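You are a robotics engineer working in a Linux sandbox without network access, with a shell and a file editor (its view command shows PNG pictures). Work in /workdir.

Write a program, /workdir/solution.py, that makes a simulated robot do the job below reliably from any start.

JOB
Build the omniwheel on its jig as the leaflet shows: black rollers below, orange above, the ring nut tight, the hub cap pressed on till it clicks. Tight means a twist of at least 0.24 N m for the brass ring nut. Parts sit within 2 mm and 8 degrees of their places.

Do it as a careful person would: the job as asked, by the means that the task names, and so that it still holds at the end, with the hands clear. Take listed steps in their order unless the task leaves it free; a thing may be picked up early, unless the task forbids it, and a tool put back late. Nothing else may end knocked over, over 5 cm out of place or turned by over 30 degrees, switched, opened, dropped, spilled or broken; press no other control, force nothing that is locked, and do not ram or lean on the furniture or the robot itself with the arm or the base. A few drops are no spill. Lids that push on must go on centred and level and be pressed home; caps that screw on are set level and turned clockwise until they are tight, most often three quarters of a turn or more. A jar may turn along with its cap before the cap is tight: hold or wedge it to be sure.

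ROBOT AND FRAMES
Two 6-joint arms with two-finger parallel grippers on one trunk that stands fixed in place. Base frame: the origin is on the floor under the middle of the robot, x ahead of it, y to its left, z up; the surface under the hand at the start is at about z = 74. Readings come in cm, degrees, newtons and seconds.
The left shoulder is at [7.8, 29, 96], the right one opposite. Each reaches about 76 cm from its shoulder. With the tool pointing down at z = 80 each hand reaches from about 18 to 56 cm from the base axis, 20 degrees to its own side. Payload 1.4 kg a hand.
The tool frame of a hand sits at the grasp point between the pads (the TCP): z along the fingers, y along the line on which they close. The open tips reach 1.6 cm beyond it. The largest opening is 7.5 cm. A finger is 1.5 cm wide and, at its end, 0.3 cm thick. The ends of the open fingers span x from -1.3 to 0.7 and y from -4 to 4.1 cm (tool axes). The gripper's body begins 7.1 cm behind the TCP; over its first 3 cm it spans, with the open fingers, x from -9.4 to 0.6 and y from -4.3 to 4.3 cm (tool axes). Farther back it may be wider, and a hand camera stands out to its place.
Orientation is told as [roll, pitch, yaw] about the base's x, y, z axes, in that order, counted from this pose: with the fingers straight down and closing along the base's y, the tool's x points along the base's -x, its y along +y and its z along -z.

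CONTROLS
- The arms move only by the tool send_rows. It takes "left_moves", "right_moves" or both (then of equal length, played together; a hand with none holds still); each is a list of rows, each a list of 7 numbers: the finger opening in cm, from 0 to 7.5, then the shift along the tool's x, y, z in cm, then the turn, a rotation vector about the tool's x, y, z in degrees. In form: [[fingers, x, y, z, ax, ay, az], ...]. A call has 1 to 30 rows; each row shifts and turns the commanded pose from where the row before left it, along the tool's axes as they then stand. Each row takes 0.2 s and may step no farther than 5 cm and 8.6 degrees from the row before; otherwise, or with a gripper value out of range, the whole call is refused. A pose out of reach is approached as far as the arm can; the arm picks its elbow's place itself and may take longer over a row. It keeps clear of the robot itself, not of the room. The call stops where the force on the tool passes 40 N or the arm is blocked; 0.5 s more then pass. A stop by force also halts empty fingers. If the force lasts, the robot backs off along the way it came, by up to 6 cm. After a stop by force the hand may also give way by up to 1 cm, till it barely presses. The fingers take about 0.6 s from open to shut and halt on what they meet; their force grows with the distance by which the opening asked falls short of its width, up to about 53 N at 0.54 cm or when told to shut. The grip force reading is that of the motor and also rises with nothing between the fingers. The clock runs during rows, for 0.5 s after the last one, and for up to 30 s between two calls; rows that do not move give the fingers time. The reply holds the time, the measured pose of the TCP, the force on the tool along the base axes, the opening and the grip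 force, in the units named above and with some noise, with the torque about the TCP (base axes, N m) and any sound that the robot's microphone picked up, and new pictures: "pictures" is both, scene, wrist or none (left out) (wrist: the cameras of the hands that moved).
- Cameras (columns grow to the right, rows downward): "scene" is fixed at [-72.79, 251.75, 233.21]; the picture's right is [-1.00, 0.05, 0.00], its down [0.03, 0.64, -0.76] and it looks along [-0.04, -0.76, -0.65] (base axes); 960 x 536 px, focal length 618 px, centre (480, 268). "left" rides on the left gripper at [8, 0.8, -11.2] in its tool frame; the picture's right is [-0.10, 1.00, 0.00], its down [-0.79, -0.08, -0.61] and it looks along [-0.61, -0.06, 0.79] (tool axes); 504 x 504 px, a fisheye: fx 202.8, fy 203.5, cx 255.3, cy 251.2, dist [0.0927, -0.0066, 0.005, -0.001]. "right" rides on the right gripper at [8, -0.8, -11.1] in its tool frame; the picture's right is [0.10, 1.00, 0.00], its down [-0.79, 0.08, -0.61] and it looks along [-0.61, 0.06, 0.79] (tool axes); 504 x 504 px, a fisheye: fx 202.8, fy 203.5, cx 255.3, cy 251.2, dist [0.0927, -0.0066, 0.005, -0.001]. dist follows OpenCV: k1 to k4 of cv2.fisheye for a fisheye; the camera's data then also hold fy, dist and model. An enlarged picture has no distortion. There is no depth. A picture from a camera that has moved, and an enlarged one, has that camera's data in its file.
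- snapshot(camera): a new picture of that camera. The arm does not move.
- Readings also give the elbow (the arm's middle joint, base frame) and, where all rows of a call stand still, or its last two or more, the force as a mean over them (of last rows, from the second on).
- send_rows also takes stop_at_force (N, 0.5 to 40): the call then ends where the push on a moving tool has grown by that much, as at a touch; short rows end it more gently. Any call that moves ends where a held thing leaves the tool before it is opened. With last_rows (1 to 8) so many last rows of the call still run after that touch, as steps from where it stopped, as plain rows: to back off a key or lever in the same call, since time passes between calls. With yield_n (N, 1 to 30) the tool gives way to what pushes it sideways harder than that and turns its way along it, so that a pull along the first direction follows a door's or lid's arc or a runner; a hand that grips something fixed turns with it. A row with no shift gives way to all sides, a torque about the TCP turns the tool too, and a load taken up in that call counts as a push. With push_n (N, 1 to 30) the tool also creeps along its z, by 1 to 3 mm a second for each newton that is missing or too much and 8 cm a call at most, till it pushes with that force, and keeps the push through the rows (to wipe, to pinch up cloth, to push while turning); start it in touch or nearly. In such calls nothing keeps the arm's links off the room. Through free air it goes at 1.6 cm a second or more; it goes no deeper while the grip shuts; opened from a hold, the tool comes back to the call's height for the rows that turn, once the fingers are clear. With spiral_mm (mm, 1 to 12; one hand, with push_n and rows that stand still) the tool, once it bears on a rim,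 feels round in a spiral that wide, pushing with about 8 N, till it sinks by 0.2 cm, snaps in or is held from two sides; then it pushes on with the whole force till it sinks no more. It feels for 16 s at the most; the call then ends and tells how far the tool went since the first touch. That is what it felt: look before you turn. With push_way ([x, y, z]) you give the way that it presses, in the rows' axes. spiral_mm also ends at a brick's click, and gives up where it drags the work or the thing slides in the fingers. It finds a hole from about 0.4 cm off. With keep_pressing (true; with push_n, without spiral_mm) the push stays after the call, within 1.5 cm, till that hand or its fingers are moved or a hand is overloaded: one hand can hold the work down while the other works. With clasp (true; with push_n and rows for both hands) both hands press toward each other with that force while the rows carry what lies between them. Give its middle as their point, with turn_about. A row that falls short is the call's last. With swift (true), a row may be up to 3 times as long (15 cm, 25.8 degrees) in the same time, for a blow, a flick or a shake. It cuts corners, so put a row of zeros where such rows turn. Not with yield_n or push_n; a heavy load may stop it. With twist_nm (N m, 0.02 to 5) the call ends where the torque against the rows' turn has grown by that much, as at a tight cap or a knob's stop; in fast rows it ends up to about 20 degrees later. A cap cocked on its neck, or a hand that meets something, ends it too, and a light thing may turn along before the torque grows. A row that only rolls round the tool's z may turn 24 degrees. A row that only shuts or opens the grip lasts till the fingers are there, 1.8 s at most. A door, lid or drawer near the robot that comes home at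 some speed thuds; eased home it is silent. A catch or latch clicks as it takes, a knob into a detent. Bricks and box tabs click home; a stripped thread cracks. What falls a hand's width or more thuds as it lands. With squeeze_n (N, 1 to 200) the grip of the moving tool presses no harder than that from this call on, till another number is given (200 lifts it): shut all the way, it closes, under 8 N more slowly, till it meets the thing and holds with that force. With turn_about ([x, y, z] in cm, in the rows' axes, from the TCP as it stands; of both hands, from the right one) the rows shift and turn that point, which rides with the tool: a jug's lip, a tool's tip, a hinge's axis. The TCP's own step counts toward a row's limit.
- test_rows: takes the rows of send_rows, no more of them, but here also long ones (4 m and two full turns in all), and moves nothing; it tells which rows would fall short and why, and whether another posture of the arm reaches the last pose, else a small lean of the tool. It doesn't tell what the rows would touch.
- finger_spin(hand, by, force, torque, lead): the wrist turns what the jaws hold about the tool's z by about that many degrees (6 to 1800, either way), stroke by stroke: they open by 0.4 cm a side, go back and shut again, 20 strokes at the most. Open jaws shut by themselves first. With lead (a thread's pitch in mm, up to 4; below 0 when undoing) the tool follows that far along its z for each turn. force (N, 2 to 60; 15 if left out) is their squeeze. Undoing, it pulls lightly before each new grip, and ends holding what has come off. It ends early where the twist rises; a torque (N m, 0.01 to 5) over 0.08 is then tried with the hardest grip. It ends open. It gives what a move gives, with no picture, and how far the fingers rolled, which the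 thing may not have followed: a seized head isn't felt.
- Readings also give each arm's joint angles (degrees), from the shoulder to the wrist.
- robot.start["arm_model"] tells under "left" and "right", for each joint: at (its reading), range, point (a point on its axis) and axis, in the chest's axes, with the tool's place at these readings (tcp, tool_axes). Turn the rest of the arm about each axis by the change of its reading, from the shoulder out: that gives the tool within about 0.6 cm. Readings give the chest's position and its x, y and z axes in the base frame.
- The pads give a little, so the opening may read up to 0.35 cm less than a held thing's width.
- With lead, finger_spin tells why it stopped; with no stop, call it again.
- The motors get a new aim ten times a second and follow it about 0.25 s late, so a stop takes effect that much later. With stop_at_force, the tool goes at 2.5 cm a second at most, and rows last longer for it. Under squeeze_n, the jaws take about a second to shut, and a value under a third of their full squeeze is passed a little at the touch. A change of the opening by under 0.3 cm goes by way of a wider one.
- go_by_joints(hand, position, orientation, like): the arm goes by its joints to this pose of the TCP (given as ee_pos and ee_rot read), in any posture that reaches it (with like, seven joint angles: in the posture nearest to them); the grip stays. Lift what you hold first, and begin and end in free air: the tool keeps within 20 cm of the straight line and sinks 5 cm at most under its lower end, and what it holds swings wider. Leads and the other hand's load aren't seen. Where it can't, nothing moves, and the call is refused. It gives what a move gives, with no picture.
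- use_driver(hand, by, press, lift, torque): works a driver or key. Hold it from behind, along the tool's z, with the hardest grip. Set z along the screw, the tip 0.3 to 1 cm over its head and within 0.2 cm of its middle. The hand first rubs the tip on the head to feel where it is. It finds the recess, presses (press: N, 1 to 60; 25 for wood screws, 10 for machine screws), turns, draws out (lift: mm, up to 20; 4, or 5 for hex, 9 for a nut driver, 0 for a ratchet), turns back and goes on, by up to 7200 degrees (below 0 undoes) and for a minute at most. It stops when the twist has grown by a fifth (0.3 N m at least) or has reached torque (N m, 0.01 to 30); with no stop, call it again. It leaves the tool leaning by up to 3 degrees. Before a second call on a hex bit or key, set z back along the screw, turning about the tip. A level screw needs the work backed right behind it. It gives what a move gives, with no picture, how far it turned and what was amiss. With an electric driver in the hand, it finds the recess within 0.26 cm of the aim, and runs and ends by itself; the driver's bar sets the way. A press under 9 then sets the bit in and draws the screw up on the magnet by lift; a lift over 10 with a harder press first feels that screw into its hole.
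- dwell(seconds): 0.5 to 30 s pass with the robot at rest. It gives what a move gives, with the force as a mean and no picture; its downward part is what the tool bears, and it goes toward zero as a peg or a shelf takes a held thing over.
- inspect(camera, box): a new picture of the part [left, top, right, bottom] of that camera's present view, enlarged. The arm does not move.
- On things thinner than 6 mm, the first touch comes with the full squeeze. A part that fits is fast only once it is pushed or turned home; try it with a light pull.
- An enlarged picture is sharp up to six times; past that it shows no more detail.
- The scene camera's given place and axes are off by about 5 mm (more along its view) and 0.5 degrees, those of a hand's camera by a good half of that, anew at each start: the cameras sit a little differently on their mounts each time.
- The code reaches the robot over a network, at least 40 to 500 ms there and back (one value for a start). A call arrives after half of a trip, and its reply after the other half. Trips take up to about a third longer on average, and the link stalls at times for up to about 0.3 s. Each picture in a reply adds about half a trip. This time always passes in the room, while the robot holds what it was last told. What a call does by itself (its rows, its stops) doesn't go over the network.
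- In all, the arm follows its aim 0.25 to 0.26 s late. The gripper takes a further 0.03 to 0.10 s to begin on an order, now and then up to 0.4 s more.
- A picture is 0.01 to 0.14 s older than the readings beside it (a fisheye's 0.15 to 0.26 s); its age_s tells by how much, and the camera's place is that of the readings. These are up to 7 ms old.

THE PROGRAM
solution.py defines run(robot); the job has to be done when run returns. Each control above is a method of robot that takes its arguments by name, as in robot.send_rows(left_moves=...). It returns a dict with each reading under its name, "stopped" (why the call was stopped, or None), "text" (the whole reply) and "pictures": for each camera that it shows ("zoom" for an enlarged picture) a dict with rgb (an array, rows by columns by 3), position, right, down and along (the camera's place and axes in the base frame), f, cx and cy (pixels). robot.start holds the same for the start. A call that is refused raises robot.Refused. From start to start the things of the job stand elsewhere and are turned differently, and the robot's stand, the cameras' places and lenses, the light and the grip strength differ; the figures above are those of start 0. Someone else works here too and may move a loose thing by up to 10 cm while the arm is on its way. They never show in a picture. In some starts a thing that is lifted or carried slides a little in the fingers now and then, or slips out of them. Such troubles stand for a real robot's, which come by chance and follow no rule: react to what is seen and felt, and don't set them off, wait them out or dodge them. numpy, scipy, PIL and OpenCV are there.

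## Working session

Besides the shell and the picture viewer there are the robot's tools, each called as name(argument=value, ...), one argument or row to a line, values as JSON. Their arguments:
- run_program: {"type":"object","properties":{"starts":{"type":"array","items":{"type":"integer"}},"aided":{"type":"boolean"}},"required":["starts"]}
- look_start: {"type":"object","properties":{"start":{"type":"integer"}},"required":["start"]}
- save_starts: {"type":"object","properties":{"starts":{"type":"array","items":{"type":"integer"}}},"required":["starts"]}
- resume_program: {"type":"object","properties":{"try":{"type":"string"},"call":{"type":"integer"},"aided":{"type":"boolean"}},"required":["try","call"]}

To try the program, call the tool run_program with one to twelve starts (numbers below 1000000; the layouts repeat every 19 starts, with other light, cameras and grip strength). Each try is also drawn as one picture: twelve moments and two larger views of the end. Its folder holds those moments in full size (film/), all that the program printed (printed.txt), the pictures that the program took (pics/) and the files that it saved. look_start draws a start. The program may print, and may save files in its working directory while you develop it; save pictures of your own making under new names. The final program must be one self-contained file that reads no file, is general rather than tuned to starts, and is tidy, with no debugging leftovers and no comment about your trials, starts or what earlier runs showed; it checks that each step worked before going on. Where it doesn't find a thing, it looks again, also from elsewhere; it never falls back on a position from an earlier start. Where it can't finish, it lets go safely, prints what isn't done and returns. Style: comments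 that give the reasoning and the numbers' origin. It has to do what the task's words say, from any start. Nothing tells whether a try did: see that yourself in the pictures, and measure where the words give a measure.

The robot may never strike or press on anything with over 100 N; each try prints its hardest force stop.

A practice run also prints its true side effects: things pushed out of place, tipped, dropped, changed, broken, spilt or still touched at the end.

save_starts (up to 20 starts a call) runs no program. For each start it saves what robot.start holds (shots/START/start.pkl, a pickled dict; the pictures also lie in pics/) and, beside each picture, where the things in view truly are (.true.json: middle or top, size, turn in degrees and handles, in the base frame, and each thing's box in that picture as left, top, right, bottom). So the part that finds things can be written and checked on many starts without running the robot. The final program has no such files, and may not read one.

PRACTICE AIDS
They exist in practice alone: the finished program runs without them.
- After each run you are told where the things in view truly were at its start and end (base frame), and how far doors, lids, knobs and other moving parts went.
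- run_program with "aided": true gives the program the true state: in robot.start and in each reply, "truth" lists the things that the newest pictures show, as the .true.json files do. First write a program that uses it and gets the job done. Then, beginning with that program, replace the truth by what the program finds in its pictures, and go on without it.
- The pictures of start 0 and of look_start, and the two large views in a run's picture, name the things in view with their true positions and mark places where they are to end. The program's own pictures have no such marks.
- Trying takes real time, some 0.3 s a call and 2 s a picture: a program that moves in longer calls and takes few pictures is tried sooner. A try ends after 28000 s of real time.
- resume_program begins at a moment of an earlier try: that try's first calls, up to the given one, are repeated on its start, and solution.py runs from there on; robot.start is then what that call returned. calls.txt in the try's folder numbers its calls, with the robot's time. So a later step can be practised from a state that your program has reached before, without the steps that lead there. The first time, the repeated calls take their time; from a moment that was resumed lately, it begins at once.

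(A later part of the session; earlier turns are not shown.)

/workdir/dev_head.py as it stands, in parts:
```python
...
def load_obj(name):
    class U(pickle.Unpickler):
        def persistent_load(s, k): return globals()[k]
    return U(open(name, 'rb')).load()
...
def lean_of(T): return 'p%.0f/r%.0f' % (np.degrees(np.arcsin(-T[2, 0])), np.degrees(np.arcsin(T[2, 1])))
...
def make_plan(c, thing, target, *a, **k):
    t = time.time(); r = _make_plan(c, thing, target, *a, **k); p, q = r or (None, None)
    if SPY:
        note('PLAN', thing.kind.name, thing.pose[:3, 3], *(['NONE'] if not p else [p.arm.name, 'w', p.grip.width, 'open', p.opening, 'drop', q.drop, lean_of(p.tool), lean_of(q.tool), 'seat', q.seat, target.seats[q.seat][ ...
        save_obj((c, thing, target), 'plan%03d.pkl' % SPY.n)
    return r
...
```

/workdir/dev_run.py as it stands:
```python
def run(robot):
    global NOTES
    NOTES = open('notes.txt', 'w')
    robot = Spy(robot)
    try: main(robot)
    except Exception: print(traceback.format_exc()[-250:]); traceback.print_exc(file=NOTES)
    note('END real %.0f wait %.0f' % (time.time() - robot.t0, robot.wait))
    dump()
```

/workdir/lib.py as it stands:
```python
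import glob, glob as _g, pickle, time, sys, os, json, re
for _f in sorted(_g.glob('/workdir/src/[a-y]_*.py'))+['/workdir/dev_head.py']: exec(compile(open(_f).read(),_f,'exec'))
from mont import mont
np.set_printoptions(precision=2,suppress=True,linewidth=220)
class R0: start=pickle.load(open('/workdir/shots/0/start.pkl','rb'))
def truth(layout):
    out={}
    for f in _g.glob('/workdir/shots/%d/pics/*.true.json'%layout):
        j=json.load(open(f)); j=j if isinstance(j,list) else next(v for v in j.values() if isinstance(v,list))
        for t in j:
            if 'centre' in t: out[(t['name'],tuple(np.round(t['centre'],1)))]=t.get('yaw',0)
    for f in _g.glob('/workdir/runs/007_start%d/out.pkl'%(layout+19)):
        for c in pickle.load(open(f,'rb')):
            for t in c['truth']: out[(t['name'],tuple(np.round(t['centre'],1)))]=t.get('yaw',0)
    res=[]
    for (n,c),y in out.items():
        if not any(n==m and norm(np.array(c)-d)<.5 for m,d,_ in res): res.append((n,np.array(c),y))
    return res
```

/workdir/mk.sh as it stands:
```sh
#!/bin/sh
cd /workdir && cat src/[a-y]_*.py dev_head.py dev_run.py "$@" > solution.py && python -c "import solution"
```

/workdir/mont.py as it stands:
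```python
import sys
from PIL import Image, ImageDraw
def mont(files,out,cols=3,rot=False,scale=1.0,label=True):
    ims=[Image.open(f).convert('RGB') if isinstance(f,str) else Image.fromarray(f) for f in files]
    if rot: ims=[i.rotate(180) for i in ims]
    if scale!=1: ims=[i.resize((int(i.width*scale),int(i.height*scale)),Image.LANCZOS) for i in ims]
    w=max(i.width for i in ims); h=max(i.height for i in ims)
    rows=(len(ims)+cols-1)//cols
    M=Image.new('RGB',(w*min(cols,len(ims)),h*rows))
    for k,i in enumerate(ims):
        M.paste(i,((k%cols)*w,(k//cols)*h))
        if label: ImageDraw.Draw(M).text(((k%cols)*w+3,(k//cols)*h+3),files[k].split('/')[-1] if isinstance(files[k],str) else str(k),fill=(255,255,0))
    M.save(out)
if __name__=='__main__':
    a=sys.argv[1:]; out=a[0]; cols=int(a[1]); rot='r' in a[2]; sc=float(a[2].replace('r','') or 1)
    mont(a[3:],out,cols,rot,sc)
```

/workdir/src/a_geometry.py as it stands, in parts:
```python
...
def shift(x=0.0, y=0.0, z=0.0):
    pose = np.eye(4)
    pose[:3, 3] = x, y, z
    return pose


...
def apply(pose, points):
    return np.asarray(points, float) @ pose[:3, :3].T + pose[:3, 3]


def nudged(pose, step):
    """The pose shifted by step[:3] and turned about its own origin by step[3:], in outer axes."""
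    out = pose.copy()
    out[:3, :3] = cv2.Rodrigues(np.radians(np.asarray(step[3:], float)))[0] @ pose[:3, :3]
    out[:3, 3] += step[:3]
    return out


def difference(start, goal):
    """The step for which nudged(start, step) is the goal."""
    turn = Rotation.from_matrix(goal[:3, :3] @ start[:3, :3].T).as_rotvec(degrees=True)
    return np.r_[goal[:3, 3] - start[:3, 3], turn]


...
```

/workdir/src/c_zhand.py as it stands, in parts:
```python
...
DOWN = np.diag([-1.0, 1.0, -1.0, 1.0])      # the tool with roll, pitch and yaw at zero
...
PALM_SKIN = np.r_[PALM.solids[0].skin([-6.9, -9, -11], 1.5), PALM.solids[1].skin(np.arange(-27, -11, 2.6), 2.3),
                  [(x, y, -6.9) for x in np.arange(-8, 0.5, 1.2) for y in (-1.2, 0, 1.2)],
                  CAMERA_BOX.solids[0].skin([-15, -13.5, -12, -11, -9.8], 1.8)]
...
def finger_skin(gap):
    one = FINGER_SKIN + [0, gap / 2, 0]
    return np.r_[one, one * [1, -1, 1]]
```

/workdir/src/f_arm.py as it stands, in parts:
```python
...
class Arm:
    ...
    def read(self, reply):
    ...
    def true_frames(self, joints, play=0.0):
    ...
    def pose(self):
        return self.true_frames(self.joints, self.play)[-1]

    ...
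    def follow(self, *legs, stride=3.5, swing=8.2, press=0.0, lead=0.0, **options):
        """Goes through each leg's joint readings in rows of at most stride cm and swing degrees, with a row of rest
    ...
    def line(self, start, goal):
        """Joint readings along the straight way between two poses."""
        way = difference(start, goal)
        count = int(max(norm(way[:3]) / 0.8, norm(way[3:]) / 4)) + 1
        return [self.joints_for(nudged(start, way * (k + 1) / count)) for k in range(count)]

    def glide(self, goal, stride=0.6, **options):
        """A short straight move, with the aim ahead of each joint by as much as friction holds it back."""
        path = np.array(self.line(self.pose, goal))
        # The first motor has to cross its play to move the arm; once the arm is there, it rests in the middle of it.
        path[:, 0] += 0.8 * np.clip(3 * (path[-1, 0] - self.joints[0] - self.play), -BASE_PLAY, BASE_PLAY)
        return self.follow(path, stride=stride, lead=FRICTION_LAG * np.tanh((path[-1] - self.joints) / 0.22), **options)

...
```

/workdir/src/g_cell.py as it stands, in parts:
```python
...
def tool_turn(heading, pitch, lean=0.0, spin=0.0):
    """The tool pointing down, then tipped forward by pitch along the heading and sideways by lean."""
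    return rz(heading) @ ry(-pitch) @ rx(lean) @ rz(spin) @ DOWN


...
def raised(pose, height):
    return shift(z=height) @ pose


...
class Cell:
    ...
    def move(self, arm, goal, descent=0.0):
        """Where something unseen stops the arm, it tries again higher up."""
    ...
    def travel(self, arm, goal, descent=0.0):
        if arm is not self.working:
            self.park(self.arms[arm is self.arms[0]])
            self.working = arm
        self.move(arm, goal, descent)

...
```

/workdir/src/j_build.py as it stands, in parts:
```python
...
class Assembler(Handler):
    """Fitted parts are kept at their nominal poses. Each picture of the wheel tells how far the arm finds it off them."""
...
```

```bash
cd /workdir && grep -n -B7 -A2 "STOPPED" runs/028_start8/notes.txt | grep -v "^--" | cut -c1-260 | head -44; grep -h STOPPED runs/02[5-8]*/notes.txt | grep -v torque | cut -c1-250
```

```text
47-[92 115] PLAN hub [56.56  9.14 74.22] left w 2.2 open 3.7 drop 0.0 p28/r-0 p28/r0 seat 0 [0.   0.   2.45] 0.1s
48-[94 117]  refine hub left True sup 0.58 moved [-0.06  0.09 -0.15 -0.   -0.22  0.2 ] at [56.5   9.23 74.07]
49-[95 119]     glide [ 0.1   0.44 -1.27] err [-0.11 -0.13 -0.19] rot 0.1 F [ 6.6 -3.  -0.3] Tz 0.0
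50-[96 120]     glide [0.11 0.13 0.19] err [-0.1  -0.04 -0.13] rot 0.18 F [ 0.9 -0.5  0.5] Tz 0.03
51-[97 122]     glide [ 0.1   0.04 -1.57] err [ 0.03 -0.09  0.22] rot 0.06 F [ 4.7 -1.5 -0.2] Tz -0.01
52-[98 124]     glide [-0.03  0.09 -0.22] err [ 0.02 -0.06  0.09] rot 0.12 F [-1.   0.3 -0.3] Tz 0.01
53-[99 125]    fingers 0 -> 2.13 19.8
54:[100 128]    STOPPED stopped in row 10 (left hand): the held thing left the tool; the commanded pose is now the measured one
55-[100 128] !SLIPPED [48.03  5.58 84.33] 0.0
56-[101 129]    fingers 3.6 -> 3.57 0.1
290-[310 416]     glide [-0.26  0.39 -0.82] err [ 0.13  0.18 -0.37] rot 0.62 F [ 2.7 -3.  -2.6] Tz -0.03
291-[311 417]     glide [-0.13 -0.18  0.37] err [ 0.11 -0.02 -0.21] rot 0.28 F [1.1 0.4 0. ] Tz 0.0
292-[312 419]     glide [-0.11  0.02  0.21] err [ 0.08 -0.06 -0.2 ] rot 0.3 F [-0.1 -0.9  0.2] Tz 0.0
293-[313 420]     glide [-0.08  0.06  0.2 ] err [ 0.08 -0.02 -0.18] rot 0.11 F [-0.2 -1.3  0.8] Tz 0.06
294-[314 421]     glide [-0.08  0.02  0.18] err [ 0.12 -0.02 -0.16] rot 0.19 F [-0.9  0.5  1. ] Tz -0.03
295-[315 422]     glide [-0.12  0.02  0.16] err [ 0.08 -0.03 -0.17] rot 0.14 F [0.2 1.7 0. ] Tz 0.02
296-[316 423]     glide [-0.08  0.03  0.17] err [ 0.11 -0.05 -0.18] rot 0.33 F [-0.9  1.4  1.1] Tz -0.01
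297:[317 425]    STOPPED stopped in row 5 (left hand): the force on the tool passed its limit at 40 N (the readings are from after the stop); the commanded pose is now the measured one
298-[317 425]     glide [-0.11  0.05 -1.52] err [-0.07  0.22 -0.17] rot 0.82 F [-0.2  0.7  1.1] Tz 0.03
299-[318 426]     glide [ 0.07 -0.22  0.17] err [ 0.02  0.07 -0.06] rot 0.23 F [ 0.4 -0.5  0.7] Tz -0.01
2255-[1945 2722]  refine black roller right True sup 0.69 moved [-0.01 -0.04 -0.08 -0.96 -0.95  0.03] at [36.14  0.43 74.98]
2256-[1946 2724]     glide [-0.31 -0.16 -1.03] err [ 0.05  0.05 -0.36] rot 0.49 F [ 1.8  1.  -2.6] Tz -0.02
2257-[1947 2725]     glide [-0.05 -0.05  0.36] err [ 0.11  0.14 -0.21] rot 0.28 F [ 1.8  0.8 -1.3] Tz 0.03
2258-[1948 2726]     glide [-0.11 -0.14  0.21] err [ 0.12  0.16 -0.07] rot 0.18 F [ 0.2 -0.3  0.8] Tz 0.01
2259-[1949 2728]     glide [-0.12 -0.16  0.07] err [ 0.12  0.13 -0.11] rot 0.07 F [-0.4 -1.1  2. ] Tz 0.06
2260-[1950 2729]     glide [-0.12 -0.13  0.11] err [ 0.09  0.15 -0.1 ] rot 0.12 F [-2.6 -2.9  1.6] Tz -0.02
2261-[1951 2730]     glide [-0.09 -0.15  0.1 ] err [ 0.08  0.08 -0.11] rot 0.23 F [ 0.7 -1.   1. ] Tz 0.01
2262:[1952 2732]    STOPPED stopped in row 5 (right hand): the force on the tool passed its limit at 40 N (the readings are from after the stop); the commanded pose is now the measured one
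2263-[1952 2732]     glide [-0.08 -0.08 -1.59] err [-0.04  0.02  0.06] rot 0.8 F [-0.9 -1.2  0.2] Tz 0.03
2264-[1953 2733]     glide [ 0.04 -0.02 -0.06] err [-0.06 -0.02  0.02] rot 0.04 F [-1.  -0.1  0.8] Tz 0.03
2306-[1985 2787]     glide [-0.1   0.02 -0.06] err [-0.01 -0.09 -0.18] rot 0.23 F [-5.8  0.8  0.5] Tz 0.03
2307-[1986 2788]     glide [0.01 0.09 0.18] err [ 0.34 -0.    0.55] rot 0.48 F [ 3.1 -0.3 -0.9] Tz 0.01
2308-[1987 2789]     glide [-0.34  0.   -0.55] err [0.2  0.08 0.29] rot 0.1 F [-9.4  1.5  1.2] Tz 0.1
2309-[1988 2790]     glide [-0.2  -0.08 -0.29] err [0.21 0.08 0.13] rot 0.32 F [ 7.8 -1.4 -1.7] Tz -0.04
2310-[1989 2792]     glide [-0.21 -0.08 -0.13] err [0.35 0.06 0.35] rot 0.5 F [ 9.2 -0.8 -1.1] Tz -0.02
2311-[1990 2793]     glide [-0.35 -0.06 -0.35] err [0.25 0.06 0.14] rot 0.17 F [-11.6   1.6   2.5] Tz 0.02
2312-[1991 2795]    fingers 0 -> 5.66 19.5
2313:[1992 2798]    STOPPED stopped in row 10 (left hand): the held thing left the tool; the commanded pose is now the measured one
2314-[1992 2798] !SLIPPED [58.94  7.39 85.96] 2.97
2315-[1993 2799]    fingers 7.11 -> 7.16 0.2
2364-[2047 2867]     glide [ 0.02 -0.13  0.17] err [-0.01  0.14 -0.16] rot 0.16 F [ 4.1 -1.7 -0.3] Tz 0.04
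2365-[2048 2868]     glide [ 0.01 -0.14  0.16] err [-0.09  0.15 -0.2 ] rot 0.27 F [-5.9  1.   1.8] Tz -0.04
2366-[2049 2869]     glide [ 0.09 -0.15  0.2 ] err [-0.04  0.14 -0.22] rot 0.2 F [-5.3  1.3  0.7] Tz 0.04
2367-[2050 2870]     glide [ 0.04 -0.14  0.22] err [-0.03  0.14 -0.18] rot 0.29 F [-3.3  0.   1.6] Tz -0.02
[951 1349]    STOPPED stopped in row 3 (right hand): the arm was blocked; the commanded pose is now the measured one
[611 848]    STOPPED stopped in row 14 (right hand): the held thing left the tool; the commanded pose is now the measured one
[798 1117]    STOPPED stopped in row 5 (right hand): the held thing left the tool; the commanded pose is now the measured one
[100 128]    STOPPED stopped in row 10 (left hand): the held thing left the tool; the commanded pose is now the measured one
[317 425]    STOPPED stopped in row 5 (left hand): the force on the tool passed its limit at 40 N (the readings are from after the stop); the commanded pose is now the measured one
[1952 2732]    STOPPED stopped in row 5 (right hand): the force on the tool passed its limit at 40 N (the readings are from after the stop); the commanded pose is now the measured one
[1992 2798]    STOPPED stopped in row 10 (left hand): the held thing left the tool; the commanded pose is now the measured one
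[2054 2877]    STOPPED stopped in row 9 (left hand): the held thing left the tool; the commanded pose is now the measured one
```

```bash
cd /workdir && ls runs/028_start8 | grep -v "pkl\|jpg"; cat runs/028_start8/printed.txt | tail -5; sed -n 317,319p runs/028_start8/calls.txt | cut -c1-600; awk -F'[][ ]' '$2>=305 && $2<=309' runs/028_start8/notes.txt | cut -c1-200; awk -F'[][ ]' '$2>=1941 && $2<=1945' runs/028_start8/notes.txt | cut -c1-200; python - <<'E'
import pickle
L=pickle.load(open('/workdir/runs/028_start8/log.pkl','rb'))
for l in L:
    if l[0]=='call' and l[1] in (317,1952): print(l[3]); print(l[4]['text'][:700])
E
```

```text
calls.txt
film
film.png
notes.txt
pics
printed.txt
solution.py
Stopped: the orange roller won't go in
Not fitted: orange roller, blue disc, ring nut, hub cap
317 425.0 s send_rows
318 426.2 s send_rows
319 428.2 s send_rows
[305 408]   work True sup [0.61 0.61 0.52 0.53 0.53] off [-0.14  0.06  0.1   0.54  0.46  2.09]
[305 408]   work True sup [0.56 0.56 0.62 0.65 0.66] off [-0.1   0.05  0.23 -0.11  0.71  3.76]
[305 408]   sits grey disc 0 0.49 0.48 [-0.    0.01  0.05  0.13 -0.12  3.32]
[307 411]  refine black roller left True sup 0.78 moved [ 0.33 -0.37  0.06  0.66  0.3   0.68] at [32.33 -0.37 75.06]
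[307 411] PLAN black roller [32.33 -0.37 75.06] left w 2.0 open 3.5 drop 0.22 p47/r-6 p34/r42 seat 3 [-3.36 -2.17  4.17] 0.6s
[309 414]  refine black roller left True sup 0.62 moved [-0.16  0.37  0.14  1.92 -1.67  0.22] at [32.17  0.   75.2 ]
[1941 2717]     glide [-0.12 -0.24  0.03] err [0.14 0.27 0.01] rot 0.24 F [ 0.3 -0.9  0.5] Tz 0.01
[1941 2717] !nopick
[1943 2719]  refine black roller right True sup 0.77 moved [ 0.05  0.    0.12 -0.45 -0.18  0.  ] at [36.15  0.47 75.06]
[1943 2719] PLAN black roller [36.15  0.47 75.06] right w 2.0 open 3.5 drop 0.38 p41/r-3 p35/r30 seat 5 [ 3.69 -1.54  4.17] 0.8s
[1945 2722]  refine black roller right True sup 0.69 moved [-0.01 -0.04 -0.08 -0.96 -0.95  0.03] at [36.14  0.43 74.98]
{'left_moves': [[3.5, 0.43, 0.04, 0.29, -0.05, 0.26, -0.01], [3.5, 0.44, 0.04, 0.29, -0.05, 0.26, -0.01], [3.5, 0.43, 0.03, 0.31, -0.01, 0.09, -0.03], [3.5, 0.41, 0.04, 0.33, 0.02, -0.1, -0.04], [3.5, -0.0, -0.0, -0.0, 0.0, -0.0, -0.0], [3.5, -0.49, -0.02, -0.06, 0.09, -0.51, 0.09]]}
clock: 425.0
left_ee_pos: [31.95, 0.58, 75.88]
left_ee_rot: [-7.2, -46.2, -34.3]
left_wrist_force: [-0.2, 0.7, 1.1]
left_ft_torque: [0.05, 0.01, 0.03]
left_finger_gap: 3.57
left_gripper_force: 0.0
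left_joint angles: [48.9, 29.8, 0.0, 141.5, -37.9, 93.5, 10.1]
left_elbow: [16.15, 18.57, 119.05]
right_ee_pos: [21.07, -41.43, 97.74]
right_ee_rot: [-0.5, -11.7, -36.9]
right_wrist_force: [0.0, 0.1, 0.1]
right_ft_torque: [0.03, -0.01, 0.0]
right_finger_gap: 7.5
right_gripper_force: 0.0
right_joint angles: [-36.8, -19.6, 0.0, 120.4, 67.4, 90.5, 0.1]
right_elbow: [0.26, -25.98, 120.77]
left joints allow a turn about the tool's z of: [110.0, -110.0]
chest position: [-0.01, 0.0, 95.99]
chest axes: [[1
{'right_moves': [[3.5, 0.42, 0.04, 0.33, 0.02, 0.24, -0.07], [3.5, 0.43, 0.03, 0.33, 0.03, 0.24, -0.08], [3.5, 0.41, 0.04, 0.35, 0.0, 0.09, -0.04], [3.5, 0.4, 0.03, 0.36, -0.01, -0.07, -0.01], [3.5, 0.0, 0.0, 0.0, -0.0, -0.0, 0.0], [3.5, -0.5, 0.03, -0.14, -0.08, -0.51, 0.16]]}
clock: 2731.6
left_ee_pos: [23.72, 42.31, 97.76]
left_ee_rot: [0.1, -9.4, 35.1]
left_wrist_force: [0.7, 0.1, 0.5]
left_ft_torque: [-0.02, -0.02, 0.01]
left_finger_gap: 2.64
left_gripper_force: 0.1
left_joint angles: [-34.7, -11.4, 0.0, 114.5, 67.6, 90.2, 0.4]
left_elbow: [3.3, 28.44, 121.95]
right_ee_pos: [35.39, 1.64, 76.77]
right_ee_rot: [-4.4, -42.8, 40.0]
right_wrist_force: [-0.9, -1.2, 0.2]
right_ft_torque: [0.02, 0.01, 0.03]
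right_finger_gap: 3.55
right_gripper_force: 0.0
right_joint angles: [50.8, 32.6, 0.0, 126.7, -21.0, 101.7, 8.1]
right_elbow: [16.41, -17.44, 118.26]
right joints allow a turn about the tool's z of: [110.0, -130.0]
chest position: [-0.01, 0.0, 95.99]
chest axes: [[1
```

```bash
cd /workdir && grep -H "PLAN" runs/02[0-8]*/notes.txt | grep -v NONE | python -c "
import sys,re
for l in sys.stdin:
    m=re.search(r'runs/(\S+)/notes.txt:\[(\d+) \d+\] PLAN (.*?) \[\s*(\S+)\s+(\S+)\s+(\S+)\s*\] (\w+) .* open (\S+) .*? p(-?\d+)/r(-?\d+) p(-?\d+)/r(-?\d+)',l)
    if m and float(m.group(4))<42 and int(m.group(9))>=36: print(*m.groups())
" | head -50
```

```text
022_start1 149 black roller 36.09 -0.08 75.02 right 3.5 46 0 34 -42
022_start1 229 black roller 36.42 16.59 75.11 left 3.5 47 6 37 -36
022_start8 157 black roller 31.92 -0.33 75.13 left 3.5 47 -6 34 42
022_start8 179 black roller 30.49 28.64 75.11 right 3.5 41 6 30 42
026_start0 247 black roller 37.89 -0.93 75.16 left 3.5 42 0 29 43
026_start0 274 black roller 35.45 5.69 75.06 left 3.5 41 -6 34 -36
026_start0 496 orange roller 34.43 -15.31 75.08 right 3.5 41 -6 36 30
026_start1 155 black roller 35.99 -0.22 74.95 right 3.5 46 0 33 -42
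026_start1 245 black roller 36.34 16.65 75.04 left 3.5 47 6 37 -36
026_start13 351 black roller 38.97 -1.61 75.05 right 3.5 42 -6 33 35
026_start8 157 black roller 32.01 -0.06 75.12 left 3.5 47 -6 34 42
026_start8 189 black roller 30.41 28.67 75.1 right 3.5 41 6 30 42
026_start8 269 black roller 40.46 37.79 75.04 left 3.5 41 6 33 -36
028_start0 167 black roller 37.74 -0.98 75.15 left 3.5 42 0 30 42
028_start0 189 black roller 35.36 5.75 75.07 left 3.5 41 -6 30 -42
028_start0 419 orange roller 34.34 -15.28 75.08 right 3.5 41 -6 35 30
028_start0 1029 hub cap 35.65 -0.13 74.04 right 3.9 39 -0 42 0
028_start0 1047 hub cap 35.62 -0.1 73.96 right 3.9 46 -1 48 0
028_start13 666 orange roller 31.63 8.18 75.16 right 3.5 46 6 40 30
028_start8 207 black roller 32.2 -0.11 75.1 left 3.5 47 -6 34 42
028_start8 307 black roller 32.33 -0.37 75.06 left 3.5 47 -6 34 42
028_start8 395 black roller 32.21 0.11 75.06 left 3.5 48 -0 34 -42
028_start8 582 black roller 36.28 0.01 75.04 left 3.5 42 0 33 -36
028_start8 781 black roller 36.28 0.88 75.1 right 3.5 42 6 33 36
028_start8 905 black roller 36.29 1.08 75.14 right 3.5 47 6 37 36
028_start8 1027 black roller 36.47 0.83 75.09 right 3.5 47 6 37 36
028_start8 1151 black roller 36.11 0.61 75.13 right 3.5 47 6 37 36
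028_start8 1169 black roller 35.88 0.56 75.1 right 3.5 41 3 35 30
028_start8 1293 black roller 36.33 0.8 75.2 right 3.5 47 6 37 36
028_start8 1417 black roller 36.46 0.58 75.14 right 3.5 47 6 37 36
028_start8 1541 black roller 36.39 0.58 75.1 right 3.5 47 6 37 36
028_start8 1659 black roller 36.34 0.64 75.14 right 3.5 48 -0 37 36
028_start8 1677 black roller 36.23 0.74 75.15 right 3.5 41 -3 35 30
028_start8 1801 black roller 36.11 0.47 75.1 right 3.5 47 -0 37 36
028_start8 1925 black roller 36.39 0.52 75.11 right 3.5 48 -0 37 36
028_start8 1943 black roller 36.15 0.47 75.06 right 3.5 41 -3 35 30
028_start8 2413 orange roller 35.8 0.25 75.12 right 3.5 47 6 40 30
028_start8 2537 orange roller 36.03 0.16 74.99 right 3.5 48 -0 40 30
028_start8 2666 orange roller 35.93 0.22 75.12 right 3.5 47 6 40 30
028_start8 2793 orange roller 36. 0.26 75.04 right 3.5 47 6 40 30
028_start8 2811 orange roller 35.87 0.26 75.08 right 3.5 41 4 35 30
028_start8 2933 orange roller 36. 0.43 75.05 right 3.5 47 6 40 30
```

View /workdir/start0/pics/000_left.png

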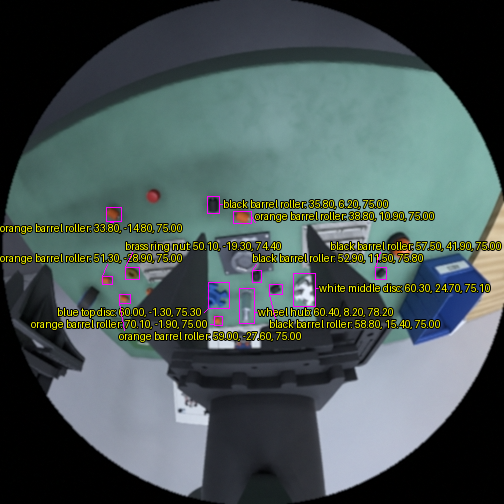

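```bash
cd /workdir && cp -r src old/src_028 && cat > x8.py <<'E'
def main(robot):
    c = Assembler(robot); c.clutter[:] = 0; a = c.arms[0]
    P = shift(36, 12, 92) @ tool_turn(-20, 20)
    c.travel(a, P)
    rng = np.random.default_rng(1)
    def stats(tag, n=12):
        es = []
        for k in range(n):
            g = shift(*rng.normal(0, .5, 3)) @ P; a.glide(g); es.append(difference(g, a.pose))
        print(tag, np.mean(es, 0), np.std(es, 0)[:3])
    stats('before')
    for rep in range(2):
        r = a.follow(a.line(a.pose, shift(6, 6, 4) @ P), stop_at_force=0.5); print(r['stopped'])
        c.move(a, P); stats('after stop')
        a.aim = nudged(a.aim, [0.3, -0.3, 0.3, 0.5, 0.5, 0])
        T = raised(a.told_pose, 0.0 if rep else 1.0)
        pos = np.round(T[:3, 3], 2); rot = np.round(Rotation.from_matrix((T @ DOWN)[:3, :3]).as_euler('xyz', degrees=True), 2)
        t = robot.clock
        r = a.read(robot.go_by_joints(hand='left', position=pos.tolist(), orientation=rot.tolist()))
        print('gbj', pos, rot, r['left_ee_pos'], r['left_ee_rot'], r['stopped'], robot.clock - t, [l for l in r['text'].split('\n') if not l.startswith(('left_', 'right_', 'chest'))])
        a.aim = T
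        stats('after gbj')
E
./mk.sh x8.py
```

```text
(no output)
```

run_program(
  starts=[0,8],
  aided=true,
)

```text
start 0: the program ran to its end; ended at 103 s after 68 calls; force stops 0; side effects: none; picture: runs/029_start0/film.png
truly, at the start (base frame, cm): wheel hub middle [60.4, 8.2, 78.2], turned -154.0 degrees; grey lower disc middle [74.6, 32.0, 74.6], turned -1.0 degrees; white middle disc middle [60.3, 24.7, 75.1], turned 103.0 degrees; blue top disc middle [60.0, -1.3, 75.3], turned -87.0 degrees; black barrel roller middle [35.8, 6.2, 75.0], turned 169.0 degrees; black barrel roller middle [59.1, 36.0, 75.0], turned -117.0 degrees; black barrel roller middle [52.9, 11.5, 75.8], turned -1.0 degrees; black barrel roller middle [58.8, 15.4, 75.0], turned 119.0 degrees; black barrel roller middle [57.5, 41.9, 75.0], turned -35.0 degrees; orange barrel roller middle [70.1, -1.9, 75.0], turned -172.0 degrees; orange barrel roller middle [51.3, -28.9, 75.0], turned 74.0 degrees; orange barrel roller middle [57.0, -17.2, 75.0], turned -19.0 degrees; orange barrel roller middle [33.8, -14.8, 75.0], turned -138.0 degrees; orange barrel roller middle [59.0, -27.6, 75.0], turned 57.0 degrees; orange barrel roller middle [38.8, 10.9, 75.0], turned -120.0 degrees; brass ring nut middle [50.1, -19.3, 74.4], turned -64.0 degrees
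truly, at the end (base frame, cm): wheel hub middle [60.4, 8.2, 78.2], turned -154.0 degrees; grey lower disc middle [74.6, 32.0, 74.6], turned -1.0 degrees; white middle disc middle [60.3, 24.7, 75.1], turned 103.0 degrees; blue top disc middle [60.0, -1.3, 75.3], turned -87.0 degrees; black barrel roller middle [35.8, 6.2, 75.0], turned 169.0 degrees; black barrel roller middle [52.9, 11.5, 75.8], turned -1.0 degrees; black barrel roller middle [58.8, 15.4, 75.0], turned 119.0 degrees; black barrel roller middle [46.3, -0.6, 75.0], turned -13.0 degrees; black barrel roller middle [57.5, 41.9, 75.0], turned -35.0 degrees; orange barrel roller middle [70.1, -1.9, 75.0], turned -172.0 degrees; orange barrel roller middle [51.3, -28.9, 75.0], turned 74.0 degrees; orange barrel roller middle [57.0, -17.2, 75.0], turned -19.0 degrees; orange barrel roller middle [33.8, -14.8, 75.0], turned -138.0 degrees; orange barrel roller middle [59.0, -27.6, 75.0], turned 57.0 degrees; orange barrel roller middle [38.8, 10.9, 75.0], turned -120.0 degrees; brass ring nut middle [50.1, -19.3, 74.4], turned -64.0 degrees
before [ 0.03 -0.01 -0.04 -0.07  0.01 -0.02] [0.07 0.06 0.08]
stopped in row 1 (left hand): the force on the tool changed by as much as was asked; the commanded pose now lies on the row's line, as far along as the tool got
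after stop [-0.04 -0.04 -0.08 -0.03 -0.13 -0.02] [0.06 0.05 0.1 ]
gbj [36.23 12.42 92.75] [ -0.71 -20.29 -19.86] [36.15, 12.46, 92.41] [-0.7, -19.9, -19.9] None 0.8000000000000043 ['clock: 43.2']
after gbj [-0.02  0.02 -0.02  0.04  0.02 -0.08] [0.06 0.06 0.11]
stopped in row 1 (left hand): the force on the tool changed by as much as was asked; the commanded pose now lies on the row's line, as far along as the tool got
after stop [ 0.08 -0.06  0.09  0.01 -0.08 -0.09] [0.03 0.07 0.09]
gbj [37.01 11.76 92.07] [ -0.75 -20.4  -19.83] [37.0, 11.75, 92.08] [-0.7, -20.4, -19.9] None 0.8000000000000114 ['clock: 84.4']
after gbj [ 0.01  0.02 -0.03  0.05 -0.01 -0.02] [0.06 0.07 0.07]

start 8: the program ran to its end; ended at 99 s after 68 calls; force stops 0; side effects: none; picture: runs/029_start8/film.png
truly, at the start (base frame, cm): wheel hub middle [57.1, 8.7, 78.2], turned -46.0 degrees; grey lower disc middle [67.4, 36.3, 74.6], turned 2.0 degrees; white middle disc middle [67.5, 13.3, 75.1], turned -102.0 degrees; blue top disc middle [64.2, -2.4, 75.3], turned 145.0 degrees; black barrel roller middle [38.2, 17.9, 75.0], turned -59.0 degrees; black barrel roller middle [41.7, 37.7, 75.0], turned -11.0 degrees; black barrel roller middle [53.8, -4.6, 75.0], turned -29.0 degrees; black barrel roller middle [47.2, 9.6, 75.8], turned 82.0 degrees; black barrel roller middle [31.5, 28.8, 75.0], turned 53.0 degrees; black barrel roller middle [37.8, 3.6, 75.0], turned 95.0 degrees; orange barrel roller middle [43.5, -3.3, 75.0], turned -131.0 degrees; orange barrel roller middle [57.7, -36.9, 75.0], turned -95.0 degrees; orange barrel roller middle [35.3, -5.9, 75.0], turned 18.0 degrees; orange barrel roller middle [33.6, -18.3, 75.0], turned 158.0 degrees; orange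 barrel roller middle [30.3, 7.5, 75.0], turned 39.0 degrees; orange barrel roller middle [34.8, -24.1, 75.0], turned -83.0 degrees
truly, at the end (base frame, cm): wheel hub middle [57.1, 8.7, 78.2], turned -46.0 degrees; grey lower disc middle [67.4, 36.3, 74.6], turned 2.0 degrees; white middle disc middle [67.5, 13.3, 75.1], turned -102.0 degrees; blue top disc middle [64.2, -2.4, 75.3], turned 145.0 degrees; black barrel roller middle [38.2, 17.9, 75.0], turned -59.0 degrees; black barrel roller middle [41.7, 37.7, 75.0], turned -11.0 degrees; black barrel roller middle [53.8, -4.6, 75.0], turned -29.0 degrees; black barrel roller middle [47.2, 9.6, 75.8], turned 82.0 degrees; black barrel roller middle [31.5, 28.8, 75.0], turned 53.0 degrees; black barrel roller middle [37.8, 3.6, 75.0], turned 95.0 degrees; orange barrel roller middle [43.5, -3.3, 75.0], turned -131.0 degrees; orange barrel roller middle [57.7, -36.9, 75.0], turned -95.0 degrees; orange barrel roller middle [35.3, -5.9, 75.0], turned 18.0 degrees; orange barrel roller middle [33.6, -18.3, 75.0], turned 158.0 degrees; orange barrel roller middle [30.3, 7.5, 75.0], turned 39.0 degrees; orange barrel roller middle [34.8, -24.1, 75.0], turned -83.0 degrees
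before [-0.07  0.02 -0.03  0.05  0.09 -0.03] [0.06 0.05 0.11]
stopped in row 1 (left hand): the force on the tool changed by as much as was asked; the commanded pose now lies on the row's line, as far along as the tool got
after stop [-0.02 -0.02 -0.14 -0.11 -0.07 -0.07] [0.06 0.04 0.12]
gbj [36.29 12.54 92.69] [ -0.85 -20.47 -19.65] [36.19, 12.51, 92.33] [-0.8, -20.0, -19.7] None 0.8000000000000043 ['clock: 41.2']
after gbj [ 0.01  0.04 -0.03  0.08  0.05 -0.02] [0.06 0.05 0.08]
stopped in row 1 (left hand): the force on the tool changed by as much as was asked; the commanded pose now lies on the row's line, as far along as the tool got
after stop [ 0.   -0.11  0.03 -0.2  -0.27  0.03] [0.08 0.06 0.08]
gbj [36.82 11.77 91.95] [ -0.84 -20.49 -19.71] [36.82, 11.77, 91.92] [-0.9, -20.5, -19.7] None 0.7999999999999972 ['clock: 81.0']
after gbj [-0.    0.01 -0.06  0.03  0.12  0.02] [0.08 0.09 0.1 ]
```

```bash
cd /workdir && cat > t20.py <<'E'
from lib import *
import lib
L=pickle.load(open('runs/028_start13/log.pkl','rb'))
G=[l for l in L if l[0]=='glide']
for n,m in ((474,489),(491,501),(503,514),(516,526),(528,542),(575,585),(587,598),(600,616),(618,632),(634,645),(647,660)):
    c,thing,target=load_obj('runs/028_start13/plan%03d.pkl'%n)
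    p,q=make_plan(c,thing,target,60)
    pts=apply(p.tool,finger_skin(p.opening)); pal=apply(p.tool,PALM_SKIN)
    gl=[g for g in G if m-5<=g[1]<=m]
    low=[apply(p.arm.true_frames(g[5])[-1],finger_skin(p.opening))[:,2].min() for g in gl]
    print(n,lean_of(p.tool),p.opening,'z %.2f'%thing.pose[2,3],'tip %.2f palm %.2f'%(pts[:,2].min(),pal[:,2].min()),'reached',np.array(low))
E
python t20.py
```

```text
474 p40/r30 3.0 z 75.27 tip 73.89 palm 74.27 reached [74.51 74.37 74.36 74.47 74.37 74.36]
491 p36/r30 3.0 z 75.31 tip 73.92 palm 75.51 reached [74.38 74.39 74.48 74.46 74.51 74.49]
503 p40/r30 3.5 z 75.46 tip 73.95 palm 74.34 reached [74.47 74.51 74.39 74.43 74.46 74.48]
516 p36/r30 3.0 z 75.26 tip 73.87 palm 75.47 reached [74.38 74.36 74.39 74.42 74.47 74.39]
528 p40/r30 3.5 z 75.37 tip 73.85 palm 74.26 reached [74.39 74.45 74.51 74.47 74.47 74.38]
575 p45/r-18 3.0 z 75.03 tip 73.94 palm 74.56 reached [74.27 74.19 74.61 74.16 74.21 74.43]
587 p45/r-18 3.0 z 75.15 tip 74.06 palm 74.71 reached [74.28 74.3  74.28 74.29 74.3  74.27]
600 p45/r-18 3.0 z 75.16 tip 74.06 palm 74.72 reached [74.27 74.27 74.26 74.25 74.18 74.29]
618 p44/r-18 3.0 z 75.14 tip 74.04 palm 74.70 reached [74.17 74.18 74.23 74.21 74.29 74.28]
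634 p44/r-19 3.0 z 75.11 tip 74.00 palm 74.66 reached [74.3  74.31 74.27 74.23 74.2  74.28]
647 p44/r-19 3.0 z 75.14 tip 74.02 palm 74.67 reached [74.47 74.27 74.22 74.18 74.17]
```

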